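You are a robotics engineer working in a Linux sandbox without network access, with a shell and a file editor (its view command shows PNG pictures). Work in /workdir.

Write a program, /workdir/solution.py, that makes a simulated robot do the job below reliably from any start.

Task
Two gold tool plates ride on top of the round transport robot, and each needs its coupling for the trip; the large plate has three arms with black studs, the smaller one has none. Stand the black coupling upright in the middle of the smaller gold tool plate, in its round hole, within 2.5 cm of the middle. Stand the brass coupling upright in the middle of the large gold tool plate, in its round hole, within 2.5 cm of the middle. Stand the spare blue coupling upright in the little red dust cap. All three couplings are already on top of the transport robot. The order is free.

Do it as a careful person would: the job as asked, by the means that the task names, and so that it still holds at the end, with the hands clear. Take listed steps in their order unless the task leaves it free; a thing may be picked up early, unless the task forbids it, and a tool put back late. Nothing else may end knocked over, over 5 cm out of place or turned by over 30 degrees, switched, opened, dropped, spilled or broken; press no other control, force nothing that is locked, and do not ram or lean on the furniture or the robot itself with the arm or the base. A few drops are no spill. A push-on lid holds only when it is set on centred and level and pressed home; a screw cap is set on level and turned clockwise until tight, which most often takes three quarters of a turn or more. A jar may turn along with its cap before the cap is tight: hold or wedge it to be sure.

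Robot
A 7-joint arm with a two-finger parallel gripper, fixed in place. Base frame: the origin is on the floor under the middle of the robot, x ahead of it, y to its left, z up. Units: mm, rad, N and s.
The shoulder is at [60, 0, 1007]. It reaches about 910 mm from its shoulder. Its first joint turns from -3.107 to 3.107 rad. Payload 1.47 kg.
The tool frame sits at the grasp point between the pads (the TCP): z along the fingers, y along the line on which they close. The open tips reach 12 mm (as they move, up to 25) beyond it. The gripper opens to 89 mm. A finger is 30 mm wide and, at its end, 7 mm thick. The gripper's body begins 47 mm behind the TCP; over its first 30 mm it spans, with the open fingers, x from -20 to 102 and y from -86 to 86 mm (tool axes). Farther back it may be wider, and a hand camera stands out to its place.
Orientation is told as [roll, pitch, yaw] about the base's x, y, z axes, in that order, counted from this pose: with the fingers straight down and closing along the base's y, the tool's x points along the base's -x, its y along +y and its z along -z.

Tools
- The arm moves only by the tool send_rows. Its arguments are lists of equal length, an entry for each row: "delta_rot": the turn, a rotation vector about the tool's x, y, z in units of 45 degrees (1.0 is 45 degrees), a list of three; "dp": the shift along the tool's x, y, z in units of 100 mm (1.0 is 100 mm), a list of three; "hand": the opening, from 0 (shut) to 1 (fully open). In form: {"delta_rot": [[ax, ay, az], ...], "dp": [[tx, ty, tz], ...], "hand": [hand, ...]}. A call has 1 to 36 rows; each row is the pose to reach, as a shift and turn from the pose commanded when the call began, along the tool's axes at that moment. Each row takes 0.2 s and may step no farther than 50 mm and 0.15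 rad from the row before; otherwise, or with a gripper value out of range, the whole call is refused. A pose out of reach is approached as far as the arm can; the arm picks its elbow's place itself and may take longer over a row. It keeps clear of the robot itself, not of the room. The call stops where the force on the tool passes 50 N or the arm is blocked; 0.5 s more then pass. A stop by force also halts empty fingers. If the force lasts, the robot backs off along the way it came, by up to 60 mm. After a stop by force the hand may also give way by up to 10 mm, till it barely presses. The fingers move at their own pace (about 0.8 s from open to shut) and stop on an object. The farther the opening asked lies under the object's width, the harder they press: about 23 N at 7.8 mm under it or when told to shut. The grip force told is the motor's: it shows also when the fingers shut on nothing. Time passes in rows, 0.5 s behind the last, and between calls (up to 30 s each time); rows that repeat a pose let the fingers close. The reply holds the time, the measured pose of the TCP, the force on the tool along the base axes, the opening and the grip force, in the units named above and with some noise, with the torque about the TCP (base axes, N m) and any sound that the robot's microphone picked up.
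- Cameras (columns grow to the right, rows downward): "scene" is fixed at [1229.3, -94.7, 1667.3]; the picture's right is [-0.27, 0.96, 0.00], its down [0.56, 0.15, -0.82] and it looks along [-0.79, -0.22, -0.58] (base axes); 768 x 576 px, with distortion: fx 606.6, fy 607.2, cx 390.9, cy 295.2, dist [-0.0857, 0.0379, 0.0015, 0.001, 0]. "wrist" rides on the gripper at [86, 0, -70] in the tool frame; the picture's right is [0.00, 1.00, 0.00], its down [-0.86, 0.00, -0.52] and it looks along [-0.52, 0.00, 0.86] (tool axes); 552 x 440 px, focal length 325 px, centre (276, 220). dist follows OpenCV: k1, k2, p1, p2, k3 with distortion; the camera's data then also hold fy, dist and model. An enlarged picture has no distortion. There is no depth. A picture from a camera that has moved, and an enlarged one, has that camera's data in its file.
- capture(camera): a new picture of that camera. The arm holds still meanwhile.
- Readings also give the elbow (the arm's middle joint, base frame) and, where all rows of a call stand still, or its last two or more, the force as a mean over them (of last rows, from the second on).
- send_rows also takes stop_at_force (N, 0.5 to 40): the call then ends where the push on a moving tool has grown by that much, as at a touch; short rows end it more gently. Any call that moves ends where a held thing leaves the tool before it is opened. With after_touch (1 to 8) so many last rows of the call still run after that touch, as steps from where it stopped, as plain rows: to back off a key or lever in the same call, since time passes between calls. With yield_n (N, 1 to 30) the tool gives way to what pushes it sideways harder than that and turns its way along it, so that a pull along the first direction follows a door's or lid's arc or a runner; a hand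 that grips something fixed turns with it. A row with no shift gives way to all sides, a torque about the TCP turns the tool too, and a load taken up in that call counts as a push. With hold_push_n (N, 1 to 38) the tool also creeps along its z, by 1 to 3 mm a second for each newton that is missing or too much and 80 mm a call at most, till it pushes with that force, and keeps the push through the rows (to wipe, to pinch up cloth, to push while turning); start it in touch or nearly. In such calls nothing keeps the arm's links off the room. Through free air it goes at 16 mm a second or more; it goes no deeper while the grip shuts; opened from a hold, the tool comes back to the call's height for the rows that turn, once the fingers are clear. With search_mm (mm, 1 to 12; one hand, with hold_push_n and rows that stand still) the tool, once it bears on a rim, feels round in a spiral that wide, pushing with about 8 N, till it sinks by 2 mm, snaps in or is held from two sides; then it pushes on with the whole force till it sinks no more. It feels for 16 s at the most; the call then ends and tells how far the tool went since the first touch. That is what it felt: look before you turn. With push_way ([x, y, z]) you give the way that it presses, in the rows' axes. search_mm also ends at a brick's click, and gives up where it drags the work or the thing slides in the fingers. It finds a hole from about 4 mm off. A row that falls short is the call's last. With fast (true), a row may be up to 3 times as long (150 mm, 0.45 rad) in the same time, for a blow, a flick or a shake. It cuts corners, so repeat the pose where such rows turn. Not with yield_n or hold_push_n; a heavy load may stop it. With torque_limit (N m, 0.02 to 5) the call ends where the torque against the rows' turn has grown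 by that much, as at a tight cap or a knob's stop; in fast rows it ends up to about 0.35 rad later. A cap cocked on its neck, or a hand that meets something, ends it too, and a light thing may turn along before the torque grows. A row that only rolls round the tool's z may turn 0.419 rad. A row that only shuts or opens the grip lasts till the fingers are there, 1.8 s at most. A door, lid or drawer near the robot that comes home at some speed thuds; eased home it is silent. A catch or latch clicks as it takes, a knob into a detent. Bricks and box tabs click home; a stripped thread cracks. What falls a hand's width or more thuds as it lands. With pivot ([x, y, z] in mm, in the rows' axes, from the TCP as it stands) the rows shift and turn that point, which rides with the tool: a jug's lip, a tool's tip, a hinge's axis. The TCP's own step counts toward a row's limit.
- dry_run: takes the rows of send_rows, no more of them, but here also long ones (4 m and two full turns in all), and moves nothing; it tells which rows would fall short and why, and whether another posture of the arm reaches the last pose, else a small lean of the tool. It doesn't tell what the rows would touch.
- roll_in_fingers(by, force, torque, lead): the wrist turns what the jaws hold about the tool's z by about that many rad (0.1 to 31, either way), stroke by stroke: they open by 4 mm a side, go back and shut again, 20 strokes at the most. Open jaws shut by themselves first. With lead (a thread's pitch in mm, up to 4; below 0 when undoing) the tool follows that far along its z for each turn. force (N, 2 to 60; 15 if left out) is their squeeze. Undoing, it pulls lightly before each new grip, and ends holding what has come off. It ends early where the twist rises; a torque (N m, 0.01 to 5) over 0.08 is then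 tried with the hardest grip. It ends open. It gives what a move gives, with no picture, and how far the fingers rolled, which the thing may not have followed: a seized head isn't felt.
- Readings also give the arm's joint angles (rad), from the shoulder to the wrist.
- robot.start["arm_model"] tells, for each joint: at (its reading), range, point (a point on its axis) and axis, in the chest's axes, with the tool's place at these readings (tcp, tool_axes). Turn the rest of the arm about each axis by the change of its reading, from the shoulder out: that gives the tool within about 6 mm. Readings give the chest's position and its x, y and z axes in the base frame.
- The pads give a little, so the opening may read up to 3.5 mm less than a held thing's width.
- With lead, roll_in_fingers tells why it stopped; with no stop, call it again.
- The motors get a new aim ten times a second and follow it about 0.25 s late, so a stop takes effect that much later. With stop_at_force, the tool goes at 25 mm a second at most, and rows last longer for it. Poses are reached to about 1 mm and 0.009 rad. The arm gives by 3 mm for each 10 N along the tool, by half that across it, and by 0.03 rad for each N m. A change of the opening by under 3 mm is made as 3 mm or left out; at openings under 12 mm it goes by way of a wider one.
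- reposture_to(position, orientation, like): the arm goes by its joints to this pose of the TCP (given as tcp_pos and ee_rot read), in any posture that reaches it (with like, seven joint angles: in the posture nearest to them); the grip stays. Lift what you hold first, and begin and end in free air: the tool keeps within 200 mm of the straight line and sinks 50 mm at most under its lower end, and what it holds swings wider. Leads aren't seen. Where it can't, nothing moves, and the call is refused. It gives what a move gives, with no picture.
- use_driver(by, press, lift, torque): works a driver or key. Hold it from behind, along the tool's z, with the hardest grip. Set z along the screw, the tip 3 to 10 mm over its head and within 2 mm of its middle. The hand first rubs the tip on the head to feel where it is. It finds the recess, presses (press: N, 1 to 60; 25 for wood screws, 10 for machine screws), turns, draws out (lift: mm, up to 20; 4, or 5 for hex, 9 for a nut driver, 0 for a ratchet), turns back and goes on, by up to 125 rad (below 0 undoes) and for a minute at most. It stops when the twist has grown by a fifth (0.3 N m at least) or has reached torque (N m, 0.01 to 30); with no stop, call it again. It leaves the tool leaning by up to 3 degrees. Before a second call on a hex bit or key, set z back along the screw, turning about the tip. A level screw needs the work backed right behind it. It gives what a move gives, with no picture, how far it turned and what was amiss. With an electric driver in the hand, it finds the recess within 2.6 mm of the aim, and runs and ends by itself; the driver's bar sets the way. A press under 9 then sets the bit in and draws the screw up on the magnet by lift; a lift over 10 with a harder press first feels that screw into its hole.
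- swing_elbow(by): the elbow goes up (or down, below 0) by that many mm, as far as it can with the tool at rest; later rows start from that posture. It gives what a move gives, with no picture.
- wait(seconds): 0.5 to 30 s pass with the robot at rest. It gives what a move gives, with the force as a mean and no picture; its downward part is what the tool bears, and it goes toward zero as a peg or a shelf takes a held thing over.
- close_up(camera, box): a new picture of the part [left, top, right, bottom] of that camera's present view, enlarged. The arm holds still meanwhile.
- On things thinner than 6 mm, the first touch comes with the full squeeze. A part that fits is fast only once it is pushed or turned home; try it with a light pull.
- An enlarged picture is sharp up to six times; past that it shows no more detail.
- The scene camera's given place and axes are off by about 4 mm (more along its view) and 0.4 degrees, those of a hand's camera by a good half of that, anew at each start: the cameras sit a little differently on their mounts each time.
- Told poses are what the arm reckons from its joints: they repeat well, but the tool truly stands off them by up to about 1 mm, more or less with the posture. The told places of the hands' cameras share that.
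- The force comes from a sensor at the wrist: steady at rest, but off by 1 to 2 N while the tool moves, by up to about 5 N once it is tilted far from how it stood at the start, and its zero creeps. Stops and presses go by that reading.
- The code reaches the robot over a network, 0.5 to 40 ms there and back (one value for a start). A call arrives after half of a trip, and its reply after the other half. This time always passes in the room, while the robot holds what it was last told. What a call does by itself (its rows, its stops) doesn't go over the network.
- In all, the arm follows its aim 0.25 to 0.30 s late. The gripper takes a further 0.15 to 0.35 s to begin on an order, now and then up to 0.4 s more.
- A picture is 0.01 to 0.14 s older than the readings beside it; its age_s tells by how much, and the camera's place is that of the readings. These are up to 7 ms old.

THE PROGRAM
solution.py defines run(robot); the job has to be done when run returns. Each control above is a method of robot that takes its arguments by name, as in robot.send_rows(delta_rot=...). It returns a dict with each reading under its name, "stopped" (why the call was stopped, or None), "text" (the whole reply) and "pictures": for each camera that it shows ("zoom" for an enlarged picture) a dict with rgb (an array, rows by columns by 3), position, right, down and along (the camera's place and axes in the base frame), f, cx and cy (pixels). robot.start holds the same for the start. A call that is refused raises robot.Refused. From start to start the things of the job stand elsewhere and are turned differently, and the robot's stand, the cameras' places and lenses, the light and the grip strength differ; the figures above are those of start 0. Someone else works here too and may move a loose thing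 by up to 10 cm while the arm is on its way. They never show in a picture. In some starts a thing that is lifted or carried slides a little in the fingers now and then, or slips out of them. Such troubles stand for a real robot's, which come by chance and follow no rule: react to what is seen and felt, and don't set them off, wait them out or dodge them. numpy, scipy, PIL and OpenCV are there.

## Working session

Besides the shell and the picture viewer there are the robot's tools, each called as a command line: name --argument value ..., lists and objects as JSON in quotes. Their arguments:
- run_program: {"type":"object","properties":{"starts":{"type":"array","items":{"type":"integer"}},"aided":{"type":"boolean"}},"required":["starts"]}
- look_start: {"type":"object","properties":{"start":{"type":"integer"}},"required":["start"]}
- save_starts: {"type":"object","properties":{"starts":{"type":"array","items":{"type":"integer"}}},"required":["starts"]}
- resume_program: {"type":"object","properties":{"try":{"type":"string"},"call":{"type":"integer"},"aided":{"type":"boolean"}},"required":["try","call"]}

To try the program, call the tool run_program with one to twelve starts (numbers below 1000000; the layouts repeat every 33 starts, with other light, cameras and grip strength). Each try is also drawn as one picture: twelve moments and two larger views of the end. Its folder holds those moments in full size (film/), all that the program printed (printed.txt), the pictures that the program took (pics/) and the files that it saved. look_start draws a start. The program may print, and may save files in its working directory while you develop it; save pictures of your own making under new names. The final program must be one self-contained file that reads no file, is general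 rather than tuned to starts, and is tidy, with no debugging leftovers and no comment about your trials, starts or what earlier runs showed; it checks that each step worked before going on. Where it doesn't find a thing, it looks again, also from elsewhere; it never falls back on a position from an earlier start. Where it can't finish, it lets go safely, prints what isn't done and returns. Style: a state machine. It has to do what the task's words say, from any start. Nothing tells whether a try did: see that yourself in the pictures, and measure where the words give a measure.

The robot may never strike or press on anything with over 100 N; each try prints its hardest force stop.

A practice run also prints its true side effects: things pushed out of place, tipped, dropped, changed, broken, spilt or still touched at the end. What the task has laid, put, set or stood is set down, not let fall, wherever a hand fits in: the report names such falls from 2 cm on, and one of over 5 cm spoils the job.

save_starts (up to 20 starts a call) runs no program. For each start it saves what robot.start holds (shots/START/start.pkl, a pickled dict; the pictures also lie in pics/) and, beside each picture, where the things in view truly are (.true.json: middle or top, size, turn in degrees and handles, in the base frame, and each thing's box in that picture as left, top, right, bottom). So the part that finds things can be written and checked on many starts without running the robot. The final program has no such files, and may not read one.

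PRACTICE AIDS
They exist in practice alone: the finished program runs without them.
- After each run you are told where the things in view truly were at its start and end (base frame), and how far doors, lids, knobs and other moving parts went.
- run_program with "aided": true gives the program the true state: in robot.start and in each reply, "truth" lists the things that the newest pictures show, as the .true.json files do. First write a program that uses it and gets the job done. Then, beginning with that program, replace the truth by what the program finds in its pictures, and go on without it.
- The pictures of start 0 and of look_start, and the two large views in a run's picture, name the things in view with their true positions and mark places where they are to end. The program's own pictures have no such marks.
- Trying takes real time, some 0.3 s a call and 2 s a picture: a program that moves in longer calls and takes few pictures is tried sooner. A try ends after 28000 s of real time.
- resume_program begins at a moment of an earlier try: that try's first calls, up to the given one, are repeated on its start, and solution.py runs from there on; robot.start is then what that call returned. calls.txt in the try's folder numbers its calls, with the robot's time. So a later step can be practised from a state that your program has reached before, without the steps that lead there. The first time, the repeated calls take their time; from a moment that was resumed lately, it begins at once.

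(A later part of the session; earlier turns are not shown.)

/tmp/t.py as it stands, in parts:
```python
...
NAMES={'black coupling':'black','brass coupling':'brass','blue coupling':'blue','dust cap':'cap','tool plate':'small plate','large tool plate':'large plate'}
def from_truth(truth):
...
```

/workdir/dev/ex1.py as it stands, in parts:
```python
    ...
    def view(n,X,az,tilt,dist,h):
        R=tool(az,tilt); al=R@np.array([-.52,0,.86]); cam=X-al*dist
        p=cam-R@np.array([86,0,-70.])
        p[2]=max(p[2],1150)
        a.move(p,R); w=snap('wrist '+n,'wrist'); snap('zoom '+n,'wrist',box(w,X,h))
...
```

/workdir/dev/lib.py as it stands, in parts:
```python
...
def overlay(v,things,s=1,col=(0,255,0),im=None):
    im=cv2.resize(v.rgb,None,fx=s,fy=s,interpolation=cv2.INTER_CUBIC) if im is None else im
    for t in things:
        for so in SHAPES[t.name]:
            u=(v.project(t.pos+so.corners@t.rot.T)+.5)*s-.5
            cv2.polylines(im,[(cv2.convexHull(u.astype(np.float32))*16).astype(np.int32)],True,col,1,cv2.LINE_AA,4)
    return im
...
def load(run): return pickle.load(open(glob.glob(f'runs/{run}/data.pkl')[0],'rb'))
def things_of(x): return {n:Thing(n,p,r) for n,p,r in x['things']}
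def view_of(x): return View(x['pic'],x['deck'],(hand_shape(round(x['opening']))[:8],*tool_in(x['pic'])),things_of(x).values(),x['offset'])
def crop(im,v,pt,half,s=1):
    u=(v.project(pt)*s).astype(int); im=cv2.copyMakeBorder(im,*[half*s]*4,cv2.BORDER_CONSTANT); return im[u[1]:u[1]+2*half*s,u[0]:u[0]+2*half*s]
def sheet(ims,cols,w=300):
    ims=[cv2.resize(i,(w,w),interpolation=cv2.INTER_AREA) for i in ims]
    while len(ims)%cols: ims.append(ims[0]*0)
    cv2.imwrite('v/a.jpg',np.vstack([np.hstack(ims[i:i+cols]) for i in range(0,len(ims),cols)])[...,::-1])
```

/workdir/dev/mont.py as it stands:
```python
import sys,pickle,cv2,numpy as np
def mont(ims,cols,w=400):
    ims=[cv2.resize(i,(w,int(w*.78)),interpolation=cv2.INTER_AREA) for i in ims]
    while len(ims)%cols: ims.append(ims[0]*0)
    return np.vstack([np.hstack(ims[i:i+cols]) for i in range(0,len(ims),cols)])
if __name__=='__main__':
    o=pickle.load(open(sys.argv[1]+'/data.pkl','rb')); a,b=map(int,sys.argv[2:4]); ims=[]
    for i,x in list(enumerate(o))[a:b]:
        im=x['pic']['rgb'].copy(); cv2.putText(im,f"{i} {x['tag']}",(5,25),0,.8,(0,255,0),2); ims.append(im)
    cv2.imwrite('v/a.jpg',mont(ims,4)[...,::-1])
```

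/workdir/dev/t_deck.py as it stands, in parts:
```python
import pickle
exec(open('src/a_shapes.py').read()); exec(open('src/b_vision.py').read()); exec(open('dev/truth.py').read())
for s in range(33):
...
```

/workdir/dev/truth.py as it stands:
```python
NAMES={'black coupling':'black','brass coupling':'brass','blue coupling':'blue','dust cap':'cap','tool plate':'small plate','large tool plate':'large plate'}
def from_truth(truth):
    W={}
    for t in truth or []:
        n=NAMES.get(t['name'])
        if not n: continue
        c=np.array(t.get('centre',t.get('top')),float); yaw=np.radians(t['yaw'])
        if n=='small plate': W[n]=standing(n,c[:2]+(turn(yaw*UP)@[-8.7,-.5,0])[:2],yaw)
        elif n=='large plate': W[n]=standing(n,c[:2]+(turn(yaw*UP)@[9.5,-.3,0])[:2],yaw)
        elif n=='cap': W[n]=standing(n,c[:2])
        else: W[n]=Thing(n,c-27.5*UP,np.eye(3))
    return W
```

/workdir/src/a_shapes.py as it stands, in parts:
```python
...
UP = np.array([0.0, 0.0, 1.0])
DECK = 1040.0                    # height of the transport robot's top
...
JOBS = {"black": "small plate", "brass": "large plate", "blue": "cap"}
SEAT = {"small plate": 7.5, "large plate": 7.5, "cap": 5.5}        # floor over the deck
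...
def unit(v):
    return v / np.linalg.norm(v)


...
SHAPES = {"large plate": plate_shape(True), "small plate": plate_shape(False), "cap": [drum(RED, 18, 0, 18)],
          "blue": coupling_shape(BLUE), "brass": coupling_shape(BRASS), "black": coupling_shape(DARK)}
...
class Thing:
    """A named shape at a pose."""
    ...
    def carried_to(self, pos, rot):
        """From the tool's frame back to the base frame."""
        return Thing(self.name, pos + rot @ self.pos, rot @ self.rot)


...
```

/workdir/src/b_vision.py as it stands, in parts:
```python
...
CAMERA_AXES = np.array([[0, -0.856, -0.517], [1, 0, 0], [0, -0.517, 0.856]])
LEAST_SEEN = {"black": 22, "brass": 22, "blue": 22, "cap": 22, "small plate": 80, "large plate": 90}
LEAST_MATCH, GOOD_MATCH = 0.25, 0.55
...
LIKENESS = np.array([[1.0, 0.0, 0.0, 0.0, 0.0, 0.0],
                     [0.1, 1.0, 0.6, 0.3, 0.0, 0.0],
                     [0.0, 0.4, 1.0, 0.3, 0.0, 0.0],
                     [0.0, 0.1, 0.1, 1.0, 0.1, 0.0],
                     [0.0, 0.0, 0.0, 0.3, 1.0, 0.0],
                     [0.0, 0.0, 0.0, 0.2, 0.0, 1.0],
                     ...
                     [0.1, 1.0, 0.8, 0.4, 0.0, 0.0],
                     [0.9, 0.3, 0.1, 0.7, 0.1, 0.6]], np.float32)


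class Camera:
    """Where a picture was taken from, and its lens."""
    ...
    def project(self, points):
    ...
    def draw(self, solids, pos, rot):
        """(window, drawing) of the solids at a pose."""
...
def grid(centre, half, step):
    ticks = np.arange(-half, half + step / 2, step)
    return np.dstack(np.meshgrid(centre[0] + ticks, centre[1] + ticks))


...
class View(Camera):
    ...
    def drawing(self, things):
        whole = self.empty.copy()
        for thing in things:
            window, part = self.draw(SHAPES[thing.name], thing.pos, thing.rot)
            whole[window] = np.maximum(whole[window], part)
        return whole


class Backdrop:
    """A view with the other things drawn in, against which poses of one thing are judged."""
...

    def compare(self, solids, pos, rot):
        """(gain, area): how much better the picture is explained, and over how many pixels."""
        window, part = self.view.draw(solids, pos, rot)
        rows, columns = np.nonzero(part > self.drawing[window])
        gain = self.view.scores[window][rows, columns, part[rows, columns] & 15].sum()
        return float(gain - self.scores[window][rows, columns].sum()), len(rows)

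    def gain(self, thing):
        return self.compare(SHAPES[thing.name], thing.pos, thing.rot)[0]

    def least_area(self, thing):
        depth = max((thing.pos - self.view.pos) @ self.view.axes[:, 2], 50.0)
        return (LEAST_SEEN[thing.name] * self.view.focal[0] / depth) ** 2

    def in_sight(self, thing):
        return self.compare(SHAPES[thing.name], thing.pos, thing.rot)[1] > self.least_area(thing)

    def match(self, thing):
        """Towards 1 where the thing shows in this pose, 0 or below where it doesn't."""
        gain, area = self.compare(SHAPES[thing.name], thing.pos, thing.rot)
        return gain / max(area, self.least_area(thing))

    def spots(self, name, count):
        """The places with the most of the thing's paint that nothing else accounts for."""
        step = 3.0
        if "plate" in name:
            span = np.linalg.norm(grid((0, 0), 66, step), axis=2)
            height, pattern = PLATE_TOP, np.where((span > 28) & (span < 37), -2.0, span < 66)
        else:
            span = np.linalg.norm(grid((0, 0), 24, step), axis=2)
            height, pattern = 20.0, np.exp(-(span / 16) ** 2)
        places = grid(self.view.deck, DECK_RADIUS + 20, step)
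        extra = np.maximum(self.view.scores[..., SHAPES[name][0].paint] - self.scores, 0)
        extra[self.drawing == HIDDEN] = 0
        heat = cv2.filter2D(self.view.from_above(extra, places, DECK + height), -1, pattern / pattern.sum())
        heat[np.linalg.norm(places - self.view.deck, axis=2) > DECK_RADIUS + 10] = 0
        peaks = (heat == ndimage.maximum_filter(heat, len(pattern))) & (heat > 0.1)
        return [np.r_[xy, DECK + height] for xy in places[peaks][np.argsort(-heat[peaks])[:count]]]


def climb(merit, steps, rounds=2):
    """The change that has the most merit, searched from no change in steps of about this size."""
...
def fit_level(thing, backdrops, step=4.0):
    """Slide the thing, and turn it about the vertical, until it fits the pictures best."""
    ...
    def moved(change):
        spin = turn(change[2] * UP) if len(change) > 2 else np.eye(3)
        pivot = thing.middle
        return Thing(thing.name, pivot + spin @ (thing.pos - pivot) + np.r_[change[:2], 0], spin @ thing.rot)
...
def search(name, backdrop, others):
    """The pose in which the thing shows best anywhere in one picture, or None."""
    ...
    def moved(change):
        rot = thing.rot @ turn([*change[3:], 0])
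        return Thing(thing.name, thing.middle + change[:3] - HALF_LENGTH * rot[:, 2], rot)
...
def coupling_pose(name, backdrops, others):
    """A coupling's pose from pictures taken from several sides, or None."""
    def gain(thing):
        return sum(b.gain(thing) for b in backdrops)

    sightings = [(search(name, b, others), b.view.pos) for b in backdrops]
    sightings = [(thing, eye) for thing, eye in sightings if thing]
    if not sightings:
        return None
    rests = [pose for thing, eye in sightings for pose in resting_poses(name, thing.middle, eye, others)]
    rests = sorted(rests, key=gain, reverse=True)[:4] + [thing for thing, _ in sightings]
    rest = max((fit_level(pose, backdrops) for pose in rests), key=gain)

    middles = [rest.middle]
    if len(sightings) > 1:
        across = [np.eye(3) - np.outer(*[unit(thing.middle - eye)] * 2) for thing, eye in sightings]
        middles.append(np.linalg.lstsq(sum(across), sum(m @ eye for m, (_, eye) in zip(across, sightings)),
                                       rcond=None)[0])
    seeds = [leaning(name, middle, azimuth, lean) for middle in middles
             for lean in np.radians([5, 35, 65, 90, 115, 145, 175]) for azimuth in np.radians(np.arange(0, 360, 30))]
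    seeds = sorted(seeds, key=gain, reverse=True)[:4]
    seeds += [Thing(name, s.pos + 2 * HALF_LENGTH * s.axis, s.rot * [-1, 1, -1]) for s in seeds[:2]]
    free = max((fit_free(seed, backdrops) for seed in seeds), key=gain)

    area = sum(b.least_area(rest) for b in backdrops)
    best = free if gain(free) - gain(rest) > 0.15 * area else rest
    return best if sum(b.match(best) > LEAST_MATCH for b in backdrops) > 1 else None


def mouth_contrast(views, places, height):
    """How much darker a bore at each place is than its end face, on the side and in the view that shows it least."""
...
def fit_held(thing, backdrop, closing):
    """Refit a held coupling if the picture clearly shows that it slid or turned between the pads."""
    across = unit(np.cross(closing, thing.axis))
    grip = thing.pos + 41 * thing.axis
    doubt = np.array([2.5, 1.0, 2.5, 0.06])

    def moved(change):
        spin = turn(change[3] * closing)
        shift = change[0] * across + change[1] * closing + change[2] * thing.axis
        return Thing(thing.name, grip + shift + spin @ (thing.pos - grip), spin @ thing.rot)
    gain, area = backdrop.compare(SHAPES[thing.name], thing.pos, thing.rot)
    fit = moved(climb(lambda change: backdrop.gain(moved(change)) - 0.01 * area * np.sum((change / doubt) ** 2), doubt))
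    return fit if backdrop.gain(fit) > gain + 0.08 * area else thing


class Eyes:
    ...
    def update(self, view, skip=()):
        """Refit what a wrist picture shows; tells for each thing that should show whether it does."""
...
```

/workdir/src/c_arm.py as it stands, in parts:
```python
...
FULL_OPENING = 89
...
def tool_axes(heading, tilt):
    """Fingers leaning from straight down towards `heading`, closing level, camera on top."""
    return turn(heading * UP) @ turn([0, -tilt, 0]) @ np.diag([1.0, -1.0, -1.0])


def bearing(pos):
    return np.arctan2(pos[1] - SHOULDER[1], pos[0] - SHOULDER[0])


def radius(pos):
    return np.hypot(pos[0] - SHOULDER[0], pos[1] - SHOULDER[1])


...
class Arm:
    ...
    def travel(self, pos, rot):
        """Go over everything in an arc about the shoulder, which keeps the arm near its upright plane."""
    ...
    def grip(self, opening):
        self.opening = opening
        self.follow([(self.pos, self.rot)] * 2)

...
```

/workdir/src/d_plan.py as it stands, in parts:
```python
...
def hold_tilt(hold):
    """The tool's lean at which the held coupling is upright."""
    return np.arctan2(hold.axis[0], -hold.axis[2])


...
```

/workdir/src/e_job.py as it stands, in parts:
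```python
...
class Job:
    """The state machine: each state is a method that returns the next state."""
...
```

```bash
cd /workdir; cat > dev/pairs.py <<'E'
def pairs(pattern):
    out=[]
    for f in sorted(glob.glob(f'runs/{pattern}')):
        D=load(f[5:]); keys=set()
        for i in range(len(D)-1):
            a,b=D[i],D[i+1]
            if a['tag']!='inspect' or b['tag']!='inspect' or a['name']!=b['name'] or a['cam']!='wrist' or b['cam']!='wrist': continue
            if not 60<np.linalg.norm(a['pos']-b['pos'])<200 or abs(radius(a['pos'])-radius(b['pos']))>1: continue
            k=(a['name'],tuple((a['pos']/8).round()),tuple((b['pos']/8).round()))
            if k in keys: continue
            keys.add(k); out.append((f[5:],i,a,b))
    return out
def tru(x): return {NAMES.get(t['name']):t for t in x['truth'] or [] if 'centre' in t}
E
cat > dev/t_phantom.py <<'E'
exec(open('dev/lib.py').read()); exec(open('dev/pairs.py').read())
P=pairs(sys.argv[1]); print(len(P)); R=[]; ims=[]
for run,i,a,b in P:
    V=[view_of(a),view_of(b)]; W=things_of(b); n=a['name']; T={**tru(a),**tru(b)}
    if n not in T: continue
    others=[w for k,w in W.items() if k!=n]; B=[Backdrop(v,others) for v in V]
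    t=coupling_pose(n,B,others); c=np.array(T[n]['centre'])
    def mouth(t): return mouth_contrast(V,grid(t.pos,18,.5),t.pos[2]+55)[24:-24,24:-24].max()
    if t is None: print(run,i,n,'NONE',c,T[n]['tilt']); continue
    ok=np.linalg.norm(t.middle-c)<8
    R.append((n,ok,t.lean<.01,min(x.match(t) for x in B),mouth(t) if t.lean<.01 else np.nan,T[n]['tilt']))
    if not ok or abs(np.degrees(t.lean)-T[n]['tilt'])>6: print(run,i,n,'WRONG',(t.middle-c).round(),round(np.degrees(t.lean)),T[n]['tilt'],R[-1][3:5])
    full=others+[t]
    for m in JOBS:
        B=[Backdrop(v,full) for v in V]; s=[search(m,x,full) for x in B]
        for k,(q,x) in enumerate(zip(s,B)):
            if q and min(np.linalg.norm(q.middle-np.array(T[j]['centre'])) for j in JOBS if j in T)>25:
                R.append((m,'single',q.lean<.01,x.match(q),0,0))
                if x.match(q)>.45: ims.append((x.match(q),crop(overlay(V[k],[q],2),V[k],q.middle,70,2)))
        if all(s):
            q=coupling_pose(m,B,full)
            if q and min(np.linalg.norm(q.middle-np.array(T[j]['centre'])) for j in JOBS if j in T)>25:
                R.append((m,'phantom',q.lean<.01,min(x.match(q) for x in B),mouth(q) if q.lean<.01 else np.nan,0))
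for n in JOBS:
    for kind in (True,'single','phantom'):
        for up in (True,False):
            r=np.array([x[3:5] for x in R if x[0]==n and x[1]==kind and x[2]==up])
            if len(r): print(n,kind,'up' if up else 'lie',len(r),'match',np.percentile(r[:,0],[0,10,50,90,100]),'mouth',np.percentile(r[:,1],[0,10,50,100]))
ims.sort(key=lambda x:-x[0]); print(len(ims))
if ims: sheet([i for _,i in ims[:24]],6,260)
E
time python dev/t_phantom.py '017_*' 2>&1 | cut -c1-170
```

```text
113
017_start0 23 brass NONE [ 576. -544. 1075.] 0
017_start0 37 brass WRONG [-2. 10. 32.] 39 0 (0.26967552102449993, nan)
017_start1 37 brass NONE [ 724.  303. 1075.] 0
017_start1 69 brass NONE [ 724.  303. 1075.] 0
017_start13 27 brass NONE [ 412. -266. 1075.] 0
017_start14 18 brass NONE [ 572. -508. 1075.] 0
017_start14 32 brass NONE [ 572. -508. 1075.] 0
017_start15 17 brass NONE [ 317. -769. 1075.] 0
017_start16 17 brass NONE [ 395. -354. 1075.] 0
017_start16 31 brass NONE [ 395. -354. 1075.] 0
017_start17 22 brass NONE [ 753.   80. 1075.] 0
017_start18 36 brass NONE [ 453.  226. 1075.] 0
017_start18 50 brass NONE [ 453.  226. 1075.] 0
017_start19 5 black NONE [ 185. -336. 1067.] 0
017_start19 6 black NONE [ 185. -336. 1067.] 0
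017_start19 10 black NONE [ 185. -336. 1067.] 0
017_start19 11 black NONE [ 185. -336. 1067.] 0
017_start19 46 brass NONE [ 185. -810. 1075.] 0
017_start19 68 black NONE [ 185. -336. 1067.] 0
017_start19 87 brass NONE [ 190. -803. 1075.] 0
017_start20 17 brass NONE [ 821.  175. 1075.] 0
017_start20 31 brass NONE [ 821.  175. 1075.] 0
017_start6 18 brass WRONG [ 7. 15. 36.] 50 0 (0.3062522889548667, nan)
017_start8 31 brass NONE [ 767. -381. 1075.] 0
017_start8 45 brass NONE [ 767. -381. 1075.] 0
black True up 32 match [0.35 0.4  0.53 0.82 0.9 ] mouth [1.54 1.55 1.63 1.75]
black True lie 9 match [0.54 0.55 0.62 0.72 0.83] mouth [nan nan nan nan]
black single up 41 match [0.25 0.26 0.29 0.46 0.73] mouth [0. 0. 0. 0.]
black single lie 18 match [0.25 0.26 0.27 0.36 0.41] mouth [0. 0. 0. 0.]
black phantom up 1 match [0.32 0.32 0.32 0.32 0.32] mouth [0. 0. 0. 0.]
brass True up 16 match [0.38 0.62 0.74 0.77 0.79] mouth [0.88 0.9  1.03 1.36]
brass True lie 2 match [0.67 0.67 0.68 0.68 0.68] mouth [nan nan nan nan]
brass single lie 1 match [0.39 0.39 0.39 0.39 0.39] mouth [0. 0. 0. 0.]
blue True up 26 match [0.78 0.81 0.85 0.88 0.89] mouth [1.16 1.22 1.34 1.53]
blue True lie 3 match [0.7  0.7  0.71 0.73 0.74] mouth [nan nan nan nan]
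6
Traceback (most recent call last):
  File "/workdir/dev/t_phantom.py", line 30, in <module>
    if ims: sheet([i for _,i in ims[:24]],6,260)
            ~~~~~^^^^^^^^^^^^^^^^^^^^^^^^^^^^^^^
  File "<string>", line 28, in sheet
cv2.error: OpenCV(4.12.0) /io/opencv/modules/imgproc/src/resize.cpp:4208: error: (-215:Assertion failed) !ssize.empty() in function 'resize'

real	3m23.264s
user	3m22.427s
sys	0m0.619s
```

```bash
cd /workdir; cat > dev/t_plate.py <<'E'
exec(open('dev/lib.py').read())
R=[]
for f in sorted(glob.glob('runs/017_*')):
    D=load(f[5:]); T={}
    for i,x in enumerate(D):
        T.update(from_truth([t for t in x['truth'] if 'centre' in t]))
        if x['cam']!='wrist' or i%2: continue
        now=from_truth([t for t in x['truth'] if 'centre' in t])
        v=view_of(x); W=things_of(x)
        if x['load']: W[x['name']]=Thing(*x['load']).carried_to(x['pos'],x['rot'])
        for n in SEAT:
            if n not in now: continue
            t=now[n]; b=Backdrop(v,[w for k,w in W.items() if k!=n])
            if not b.in_sight(t): continue
            g0,a=b.compare(SHAPES[n],t.pos,t.rot); ft=fit_level(t,[b]); u=v.project(t.pos+20*UP); mid=(0<u[0]<552)&(0<u[1]<440)
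            ray=unit(t.pos-v.pos)
            R.append((list(SEAT).index(n),np.linalg.norm(ft.pos-t.pos),a/b.least_area(t),np.degrees(np.arccos(-ray[2])),(b.gain(ft)-g0)/a,mid,b.match(ft),np.linalg.norm(t.pos-v.pos)))
R=np.array(R); np.save('v/plate.npy',R)
for k,n in enumerate(SEAT):
    for tag,m in (('all',R[:,0]>-1),('mid out',R[:,5]==0),('mid in',R[:,5]==1),('in,ang<45',(R[:,5]==1)&(R[:,3]<45)),('in,ang>55',(R[:,5]==1)&(R[:,3]>55)),('in,area>2',(R[:,5]==1)&(R[:,2]>2))):
        r=R[m&(R[:,0]==k)]
        if len(r): print(n,tag,len(r),'err',np.percentile(r[:,1],[50,90,100]),'dgain',np.percentile(r[:,4],[50,90,100]),'match',np.percentile(r[:,6],[0,10,50]))
E
time python dev/t_plate.py; grep -n "^2[56]" runs/017_start19/joints.txt | cut -c1-170
```

```text
small plate all 89 err [ 1.78  3.55 52.77] dgain [0.02 0.05 0.25] match [0.03 0.41 0.69]
small plate mid out 10 err [1.55 2.57 2.93] dgain [0.01 0.03 0.04] match [0.48 0.57 0.8 ]
small plate mid in 79 err [ 1.84  3.76 52.77] dgain [0.02 0.05 0.25] match [0.03 0.37 0.68]
small plate in,ang<45 54 err [1.63 3.2  8.16] dgain [0.02 0.05 0.08] match [0.54 0.58 0.7 ]
small plate in,ang>55 11 err [ 2.05  5.4  52.77] dgain [0.01 0.05 0.25] match [0.03 0.16 0.32]
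small plate in,area>2 62 err [1.85 3.44 8.16] dgain [0.02 0.05 0.08] match [0.24 0.47 0.68]
large plate all 93 err [1.8  4.01 9.32] dgain [0.02 0.04 0.1 ] match [0.26 0.51 0.66]
large plate mid out 7 err [2.38 4.1  5.25] dgain [0.02 0.03 0.03] match [0.64 0.71 0.84]
large plate mid in 86 err [1.76 3.98 9.32] dgain [0.02 0.04 0.1 ] match [0.26 0.51 0.66]
large plate in,ang<45 62 err [1.68 3.44 6.24] dgain [0.02 0.05 0.1 ] match [0.37 0.57 0.67]
large plate in,ang>55 10 err [2.57 4.47 9.32] dgain [0.02 0.02 0.03] match [0.26 0.3  0.55]
large plate in,area>2 66 err [1.73 3.45 6.24] dgain [0.02 0.05 0.1 ] match [0.37 0.53 0.67]
cap all 99 err [0.99 2.05 4.41] dgain [0.04 0.1  0.25] match [0.82 0.85 0.95]
cap mid out 6 err [1.14 1.36 1.41] dgain [0.03 0.04 0.04] match [0.92 0.93 0.96]
cap mid in 93 err [0.98 2.06 4.41] dgain [0.04 0.1  0.25] match [0.82 0.85 0.95]
cap in,ang<45 88 err [0.99 2.08 4.41] dgain [0.04 0.1  0.25] match [0.82 0.85 0.95]
cap in,ang>55 2 err [1.34 1.71 1.8 ] dgain [0.03 0.03 0.04] match [0.94 0.94 0.95]
cap in,area>2 69 err [1.1  2.16 4.41] dgain [0.04 0.09 0.25] match [0.82 0.92 0.96]
12:26.4 inspect send_rows [434.0, -219.7, 1150.0] [0.0, 0.712, 2.607] [-21.0, 119.9, 1267.2] [-0.88, -0.679, 0.271, 2.391, 0.33, 0.714, -0.241]
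97:252.3 approach send_rows [294.3, -381.4, 1112.0] [0.002, -0.387, -0.681] [63.1, 68.2, 1297.0] [-1.415, -0.4, 0.265, 2.122, 0.316, 1.073, 2.564]
98:255.5 approach send_rows [295.3, -382.1, 1072.1] [0.002, -0.387, -0.681] [63.2, 67.0, 1297.0] [-1.401, -0.394, 0.272, 2.232, 0.332, 0.962, 2.545]
99:257.2 grasp send_rows [295.1, -382.1, 1072.4] [0.002, -0.387, -0.681] [63.2, 67.0, 1297.0] [-1.401, -0.394, 0.272, 2.232, 0.332, 0.96, 2.545]
100:258.8 grasp send_rows [295.0, -382.2, 1152.0] [0.002, -0.386, -0.681] [63.1, 62.2, 1298.0] [-1.405, -0.379, 0.246, 1.995, 0.29, 1.182, 2.595]
101:266.0 carry send_rows [176.6, -199.7, 1177.5] [-0.003, 1.136, 2.093] [-11.2, 289.1, 990.0] [-1.318, -1.806, 0.07, 2.901, 0.361, 0.942, -0.278]
102:268.2 carry swing_elbow [175.8, -199.5, 1177.6] [-0.005, 1.136, 2.093] [356.1, 32.2, 994.9] [-3.058, -1.785, -0.14, 2.751, 1.279, 2.217, -1.124]
real	0m44.068s
user	0m43.688s
sys	0m0.400s
```

```bash
cd /workdir; python - <<'E'
p='src/b_vision.py'; s=open(p).read()
old=s[s.index('    def compare(self, solids'):s.index('    def spots(self')]
new='''    def compare(self, solids, pos, rot):
        """(gain, promise): how much better the picture is explained, and how much it would be at best."""
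        window, part = self.view.draw(solids, pos, rot)
        shown = np.nonzero(part > self.drawing[window])
        paints = part[shown] & 15
        gain = self.view.scores[window][(*shown, paints)].sum() - self.scores[window][shown].sum()
        return float(gain), float(PROMISE[self.drawing[window][shown] & 15, paints].sum())

    def gain(self, thing):
        return self.compare(SHAPES[thing.name], thing.pos, thing.rot)[0]

    def least_promise(self, thing):
        depth = max((thing.pos - self.view.pos) @ self.view.axes[:, 2], 50.0)
        return (LEAST_SEEN[thing.name] * self.view.focal[0] / depth) ** 2

    def in_sight(self, thing):
        return self.compare(SHAPES[thing.name], thing.pos, thing.rot)[1] > self.least_promise(thing)

    def match(self, thing):
        """Towards 1 where the thing shows in this pose, 0 or below where it doesn't."""
        gain, promise = self.compare(SHAPES[thing.name], thing.pos, thing.rot)
        return gain / max(promise, self.least_promise(thing))

'''
s=s.replace(old,new)
s=s.replace('''                     [0.9, 0.3, 0.1, 0.7, 0.1, 0.6]], np.float32)
''','''                     [0.9, 0.3, 0.1, 0.7, 0.1, 0.6]], np.float32)
# How much each paint (columns) stands out against each other one (rows).
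PROMISE = np.maximum(LIKENESS.max(axis=1) - LIKENESS[:, LIKENESS.argmax(axis=1)], 0)
''')
s=s.replace('''{"black": 22, "brass": 22, "blue": 22, "cap": 22, "small plate": 80, "large plate": 90}''','''{"black": 20, "brass": 18, "blue": 20, "cap": 22, "small plate": 72, "large plate": 82}''')
s=s.replace('''    gain, area = backdrop.compare(SHAPES[thing.name], thing.pos, thing.rot)
    fit = moved(climb(lambda change: backdrop.gain(moved(change)) - 0.01 * area * np.sum((change / doubt) ** 2), doubt))
    return fit if backdrop.gain(fit) > gain + 0.08 * area else thing
''','''    gain, area = backdrop.gain(thing), 3 * backdrop.least_promise(thing)
    fit = moved(climb(lambda change: backdrop.gain(moved(change)) - 0.01 * area * np.sum((change / doubt) ** 2), doubt))
    return fit if backdrop.gain(fit) > gain + 0.08 * area else thing
''')
s=s.replace('b.least_area(rest)','b.least_promise(rest)')
open(p,'w').write(s)
E
cat > dev/x_drop.py <<'E'

def prepare(spy,job):
    """Practice: let each coupling fall over a plate, and record views of where it came to rest."""
    rng=np.random.default_rng(int(abs(spy.start['tcp_pos'][0]*10+spy.start['tcp_pos'][1]*7))+SEED)
    left={n:DROPS for n in JOBS}
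    def carry():
        arm=job.arm; n=job.name
        if not arm.holds or not left[n] or job.place.kind!='seat': return Job.carry(job)
        left[n]-=1
        g=job.things[JOBS[n] if n!='blue' else rng.choice(['small plate','large plate'])]
        a=rng.uniform(0,7); r=rng.uniform(15,85); xy=g.pos[:2]+r*np.array([np.cos(a),np.sin(a)])
        rot=tool_axes(bearing(xy),max(.7,hold_tilt(arm.load)))
        foot=np.r_[xy,DECK+75]; arm.travel(foot-rot@arm.load.pos,rot)
        spy.p('      DROP',n,g.name,round(r)); arm.grip(FULL_OPENING); spy.wait(seconds=1.5)
        return job.lost
    job.carry=carry
    return job.begin
SEED=0; DROPS=1
E
sed -n '/^def coupling_pose/,/^def mouth_contrast/p' src/b_vision.py | head -3; python - <<'E'
exec(open('/workdir/dev/lib.py').read()) if False else None
E
```

```text
def coupling_pose(name, backdrops, others):
    """A coupling's pose from pictures taken from several sides, or None."""
    def gain(thing):
```

```bash
cd /workdir && ls -la . src dev runs 2>/dev/null | head -100 && cat build.sh && wc -l src/*.py
```

```text
.:
total 116
drwxr-xr-x  9 agent agent  4096 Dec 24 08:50 .
drwxr-xr-x 22 root  root   4096 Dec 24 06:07 ..
-rwxr-xr-x  1 agent agent   232 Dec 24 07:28 build.sh
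drwxr-xr-x  2 agent agent  4096 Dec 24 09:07 dev
-rwxr-xr-x  1 agent agent   121 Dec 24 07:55 last.sh
drwxr-xr-x  2 agent agent  4096 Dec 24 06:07 pics
drwxr-xr-x 60 agent agent  4096 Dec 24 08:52 runs
drwxr-xr-x 75 agent agent  4096 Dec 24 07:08 shots
-rw-r--r--  1 agent agent 64845 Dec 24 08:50 solution.py
drwxr-xr-x  2 agent agent  4096 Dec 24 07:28 src
drwxr-xr-x  3 agent agent  4096 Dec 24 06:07 start0
-rwxr-xr-x  1 agent agent   465 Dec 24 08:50 sum.sh
-rw-r--r--  1 agent agent   910 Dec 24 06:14 summ.py
drwxr-xr-x  2 agent agent  4096 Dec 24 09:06 v

dev:
total 172
drwxr-xr-x 2 agent agent 4096 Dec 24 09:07 .
drwxr-xr-x 9 agent agent 4096 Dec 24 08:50 ..
-rw-r--r-- 1 agent agent 2871 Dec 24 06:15 base.py
-rw-r--r-- 1 agent agent  882 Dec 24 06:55 deck.py
-rw-r--r-- 1 agent agent 2074 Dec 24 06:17 ex1.py
-rw-r--r-- 1 agent agent 2457 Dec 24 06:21 ex2.py
-rw-r--r-- 1 agent agent 1504 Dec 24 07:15 ex3.py
-rw-r--r-- 1 agent agent 4179 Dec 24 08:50 harness.py
-rw-r--r-- 1 agent agent  763 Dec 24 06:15 k.py
-rw-r--r-- 1 agent agent 1863 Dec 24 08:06 lib.py
-rw-r--r-- 1 agent agent 1212 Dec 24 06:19 m1.py
-rw-r--r-- 1 agent agent 2813 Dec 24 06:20 m2.py
-rw-r--r-- 1 agent agent  669 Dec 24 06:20 m3.py
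-rw-r--r-- 1 agent agent 1211 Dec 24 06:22 m4.py
-rw-r--r-- 1 agent agent 1256 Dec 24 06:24 m5.py
-rw-r--r-- 1 agent agent  581 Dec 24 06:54 mont.py
-rw-r--r-- 1 agent agent 1190 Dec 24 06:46 ov.py
-rw-r--r-- 1 agent agent  696 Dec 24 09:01 pairs.py
-rw-r--r-- 1 agent agent  602 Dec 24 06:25 plan_test.py
-rw-r--r-- 1 agent agent  794 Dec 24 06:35 plan_test2.py
-rw-r--r-- 1 agent agent 3970 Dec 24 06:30 proto.py
-rw-r--r-- 1 agent agent 4111 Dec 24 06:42 proto_deep.py
-rw-r--r-- 1 agent agent  562 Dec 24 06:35 slides.py
-rw-r--r-- 1 agent agent 2403 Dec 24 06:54 stats.py
-rw-r--r-- 1 agent agent  460 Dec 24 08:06 t1.py
-rw-r--r-- 1 agent agent  473 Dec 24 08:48 t2.py
-rw-r--r-- 1 agent agent 1143 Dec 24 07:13 t_cal.py
-rw-r--r-- 1 agent agent  556 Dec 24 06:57 t_deck.py
-rw-r--r-- 1 agent agent  790 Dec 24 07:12 t_hand.py
-rw-r--r-- 1 agent agent  875 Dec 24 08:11 t_held.py
-rw-r--r-- 1 agent agent  988 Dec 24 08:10 t_mouth.py
-rw-r--r-- 1 agent agent  744 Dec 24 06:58 t_paint.py
-rw-r--r-- 1 agent agent 1966 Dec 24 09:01 t_phantom.py
-rw-r--r-- 1 agent agent 1443 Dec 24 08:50 t_plan.py
-rw-r--r-- 1 agent agent 1403 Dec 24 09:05 t_plate.py
-rw-r--r-- 1 agent agent 1064 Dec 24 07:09 t_scene.py
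-rw-r--r-- 1 agent agent 1354 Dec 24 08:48 t_shade.py
-rw-r--r-- 1 agent agent  678 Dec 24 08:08 t_slide.py
-rw-r--r-- 1 agent agent  639 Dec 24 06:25 truth.py
-rw-r--r-- 1 agent agent  906 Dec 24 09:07 x_drop.py
-rw-r--r-- 1 agent agent 1393 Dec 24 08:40 x_play.py

runs:
total 240
drwxr-xr-x 60 agent agent 4096 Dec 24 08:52 .
drwxr-xr-x  9 agent agent 4096 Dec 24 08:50 ..
drwxr-xr-x  4 agent agent 4096 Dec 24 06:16 003_start0
drwxr-xr-x  4 agent agent 4096 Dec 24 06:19 004_start0
drwxr-xr-x  4 agent agent 4096 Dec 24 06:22 005_start0
drwxr-xr-x  4 agent agent 4096 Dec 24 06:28 006_start1
drwxr-xr-x  4 agent agent 4096 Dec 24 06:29 006_start13
drwxr-xr-x  4 agent agent 4096 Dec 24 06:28 006_start21
drwxr-xr-x  4 agent agent 4096 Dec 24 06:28 006_start29
drwxr-xr-x  4 agent agent 4096 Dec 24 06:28 006_start5
drwxr-xr-x  4 agent agent 4096 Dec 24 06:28 006_start7
drwxr-xr-x  4 agent agent 4096 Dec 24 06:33 007_start1
drwxr-xr-x  4 agent agent 4096 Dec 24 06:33 007_start12
drwxr-xr-x  4 agent agent 4096 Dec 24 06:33 007_start13
drwxr-xr-x  4 agent agent 4096 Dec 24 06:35 007_start16
drwxr-xr-x  4 agent agent 4096 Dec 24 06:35 007_start19
drwxr-xr-x  4 agent agent 4096 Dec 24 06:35 007_start2
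drwxr-xr-x  4 agent agent 4096 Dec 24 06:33 007_start26
drwxr-xr-x  4 agent agent 4096 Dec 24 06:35 007_start29
drwxr-xr-x  4 agent agent 4096 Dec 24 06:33 007_start31
drwxr-xr-x  4 agent agent 4096 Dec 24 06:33 007_start5
drwxr-xr-x  4 agent agent 4096 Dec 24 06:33 007_start8
drwxr-xr-x  4 agent agent 4096 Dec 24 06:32 007_start9
drwxr-xr-x  4 agent agent 4096 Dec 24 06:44 008_start1
drwxr-xr-x  4 agent agent 4096 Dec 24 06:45 008_start16
drwxr-xr-x  4 agent agent 4096 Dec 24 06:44 008_start2
drwxr-xr-x  4 agent agent 4096 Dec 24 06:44 008_start31
drwxr-xr-x  4 agent agent 4096 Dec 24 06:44 008_start8
drwxr-xr-x  4 agent agent 4096 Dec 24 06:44 008_start9
drwxr-xr-x  4 agent agent 4096 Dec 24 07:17 011_start0
drwxr-xr-x  4 agent agent 4096 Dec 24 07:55 012_start1
drwxr-xr-x  4 agent agent 4096 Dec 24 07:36 012_start12
drwxr-xr-x  4 agent agent 4096 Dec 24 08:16 013_start0
drwxr-xr-x  4 agent agent 4096 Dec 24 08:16 013_start12
drwxr-xr-x  4 agent agent 4096 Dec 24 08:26 014_start0
drwxr-xr-x  4 agent agent 4096 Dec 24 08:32 014_start1
drwxr-xr-x  4 agent agent 4096 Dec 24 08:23 014_start10
#!/bin/bash
# ./build.sh final | dev [extra file]
if [ "$1" = final ]; then cat src/*.py > solution.py; else cat src/*.py dev/truth.py dev/harness.py $2 > solution.py; fi
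python -c "import ast;ast.parse(open('solution.py').read())"
  191 src/a_shapes.py
  403 src/b_vision.py
  183 src/c_arm.py
  201 src/d_plan.py
  343 src/e_job.py
 1321 total
```

```bash
cd /workdir && cat src/a_shapes.py
```

```text
"""Stand three couplings in two tool plates and a dust cap on the transport robot."""
from collections import Counter
from dataclasses import dataclass, replace
from functools import lru_cache

import cv2
import numpy as np
from scipy import ndimage, optimize
from scipy.spatial import ConvexHull
from scipy.spatial.transform import Rotation

# Lengths are in mm and angles in rad.
UP = np.array([0.0, 0.0, 1.0])
DECK = 1040.0                    # height of the transport robot's top
DECK_RADIUS = 350.0
JOBS = {"black": "small plate", "brass": "large plate", "blue": "cap"}
SEAT = {"small plate": 7.5, "large plate": 7.5, "cap": 5.5}        # floor over the deck
PLATE_TOP, HOLE_RADIUS = 27.5, 28.0
CAP_PLAY = 4.0                   # between a coupling's foot and the cap's wall
HALF_LENGTH = 27.5               # of a coupling
LYING, LYING_HEIGHT = 1.52, 14.5                                   # its lean and middle on its side
GREY, GOLD, BRASS, DARK, BLUE, RED, STEEL, HOLE, ROOM = range(9)   # paints


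def unit(v):
    return v / np.linalg.norm(v)


def wrap(angle):
    return (angle + np.pi) % (2 * np.pi) - np.pi


def turn(rotvec):
    return cv2.Rodrigues(np.asarray(rotvec, float))[0]


# ---------------------------------------------------------------- shapes

class Solid:
    """The convex hull of some corners, in one paint."""

    def __init__(self, corners, paint):
        self.corners = np.asarray(corners, float)
        self.paint = paint
        self.hull = ConvexHull(self.corners)
        self.planes = np.unique(self.hull.equations.round(5), axis=0)

    def distance(self, points):
        """A lower bound of each point's distance, negative inside."""
        return (points @ self.planes[:, :3].T + self.planes[:, 3]).max(axis=1)

    def skin(self, spacing):
        """Points spread over the surface."""
        points = []
        for a, b, c in self.corners[self.hull.simplices]:
            n = int(max(np.linalg.norm([a - b, b - c, c - a], axis=1)) / spacing) + 1
            i, j = np.triu_indices(n + 1)
            points.append(a + np.outer(i / n, b - a) + np.outer((n - j) / n, c - a))
        points = np.vstack(points)
        return points[np.unique((points / (0.6 * spacing)).round(), axis=0, return_index=True)[1]]


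def drum(paint, radius, low, high, at=(0, 0), top_radius=None, sides=20):
    angles = np.arange(sides) * 2 * np.pi / sides
    rings = ((radius, low), (top_radius or radius, high))
    return Solid([(at[0] + r * np.cos(a), at[1] + r * np.sin(a), z)
                  for r, z in rings for a in angles], paint)


def block(paint, xs, ys, zs, yaw=0.0):
    corners = np.array([(x, y, z) for x in xs for y in ys for z in zs], float)
    return Solid(corners @ turn(yaw * UP).T, paint)


def coupling_shape(paint):
    """Origin under the middle of the foot: thread, hexagon, neck, nut with its band, chamfer."""
    return [drum(paint, 10.5, 0, 11), drum(paint, 14.2, 11, 23), drum(STEEL, 12.3, 23, 30),
            drum(paint, 14.7, 30, 37), drum(DARK, 14.7, 37, 40), drum(paint, 15, 40, 50),
            drum(paint, 15, 50, 55, top_radius=12.3)]


def plate_shape(with_arms):
    """Origin under the middle of the hole, x towards the connector block."""
    solids = [drum(GOLD, 67, 0, PLATE_TOP, sides=40),
              drum(GREY, 36.5, 27, 27.7, sides=32), drum(HOLE, HOLE_RADIUS, 27, 27.9, sides=32),
              block(GOLD, (-85.5, -60), (-27, 27), (0, 26)),
              block(GOLD, (57, 103), (-35, 35), (0, 25)),
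              block(DARK, (51, 91.5), (-29.5, 29.5), (25, 60)),
              drum(DARK, 12, 20, 56, at=(71.5, -42), sides=12)]
    for pin in ((-22, -44), (-8.5, 44)):
        solids += [drum(DARK, 6.5, 27, 52, at=pin, sides=10),
                   drum(DARK, 6.5, 52, 61, at=pin, top_radius=3.5, sides=10)]
    if with_arms:
        solids.append(block(GREY, (-15, 15), (-80, -64), (0, 28)))
        for yaw, root, end in ((np.pi, 85, 119), (2.182, 64, 98), (-2.182, 64, 98)):
            stud = (end - 15) * np.array([np.cos(yaw), np.sin(yaw)])
            solids += [block(GOLD, (root, end), (-15.5, 15.5), (0, 26), yaw),
                       drum(DARK, 8.5, 26, 35, at=stud, sides=12)]
    return solids


SHAPES = {"large plate": plate_shape(True), "small plate": plate_shape(False), "cap": [drum(RED, 18, 0, 18)],
          "blue": coupling_shape(BLUE), "brass": coupling_shape(BRASS), "black": coupling_shape(DARK)}


@dataclass(frozen=True)
class Thing:
    """A named shape at a pose."""
    name: str
    pos: np.ndarray
    rot: np.ndarray

    @property
    def axis(self):
        return self.rot[:, 2]

    @property
    def lean(self):
        return np.arccos(np.clip(self.rot[2, 2], -1, 1))

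    @property
    def middle(self):
        return self.pos + HALF_LENGTH * self.axis

    def distance(self, points):
        local = (points - self.pos) @ self.rot
        span = np.linalg.norm(local[:, :2], axis=1)
        near = span < (200 if "plate" in self.name else 100)
        if not near.any():
            return np.inf
        gaps = np.min([s.distance(local[near]) for s in SHAPES[self.name]], axis=0)
        if "plate" in self.name:
            gaps = np.maximum(gaps, np.minimum(HOLE_RADIUS - span[near], local[near, 2] - SEAT[self.name]))
        return gaps.min()

    def seen_from(self, pos, rot):
        """The same thing in the frame of a tool at this pose."""
        return Thing(self.name, rot.T @ (self.pos - pos), rot.T @ self.rot)

    def carried_to(self, pos, rot):
        """From the tool's frame back to the base frame."""
        return Thing(self.name, pos + rot @ self.pos, rot @ self.rot)


def standing(name, xy, yaw=0.0, height=0.0):
    return Thing(name, np.array([xy[0], xy[1], DECK + height]), turn(yaw * UP))


def leaning(name, middle, azimuth, lean):
    """A coupling with its middle at a point and its top leaning towards `azimuth`."""
    rot = turn(azimuth * UP) @ turn([0, lean, 0])
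    return Thing(name, middle - HALF_LENGTH * rot[:, 2], rot)


def finger_tip(opening):
    """How far the tips reach beyond the TCP; the linkage draws them back as it opens."""
    return np.interp(opening, [0, 30, 45, 55, 70, 89], [24.5, 24.5, 23.5, 22, 18.5, 12])


@lru_cache(maxsize=None)
def hand_shape(opening):
    """The hand in the tool frame: pads first, then links, body, wrist and camera."""
    half, tip = opening / 2 + 0.65, finger_tip(opening)
    bend = np.interp(opening, [0, 30, 45, 89], [56, 66, 71, 87]), tip - np.interp(opening, [0, 89], [63, 78])
    pad = ((13, tip), (16, tip - 3), (16, tip - 40))
    solids = [Solid([(sx * x, s * y, z) for sx in (-1, 1) for x, z in pad for y in (half, half + 7)], DARK)
              for s in (-1, 1)]
    for s in (-1, 1):
        def link(width, *outline):
            return Solid([(x, s * y, z) for x in (-width, width) for y, z in outline], DARK)
        solids += [block(DARK, (-8, 8), (s * (half + 7), s * (half + 13)), (tip - 42, tip - 10)),
                   link(14, (half + 2, tip - 40), (half + 15, tip - 40), (half + 16, tip - 50),
                        (32, -52), (16, -52)),
                   link(7, (half + 14, tip - 42), (bend[0], bend[1] + 3), (bend[0], bend[1] - 3),
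                        (50, -86), (half + 8, tip - 52))]
    solids += [Solid([(sx * x, sy * y, z) for sx in (-1, 1) for sy in (-1, 1)
                      for x, y, z in ((21, 44, -47), (24, 52, -56), (38, 46, -160))], GREY),
               block(DARK, (-57, -30), (-18, 18), (-124, -82)),
               drum(GREY, 46, -260, -160, sides=12),
               block(DARK, (72, 106), (-15, 15), (-104, -70))]
    return solids


@lru_cache(maxsize=None)
def hand_skin(opening):
    return np.vstack([s.skin(5.0 if i < 8 else 8.0) for i, s in enumerate(hand_shape(opening))])


@lru_cache(maxsize=None)
def hand_corners(opening):
    return np.vstack([s.corners for s in hand_shape(opening)])
```

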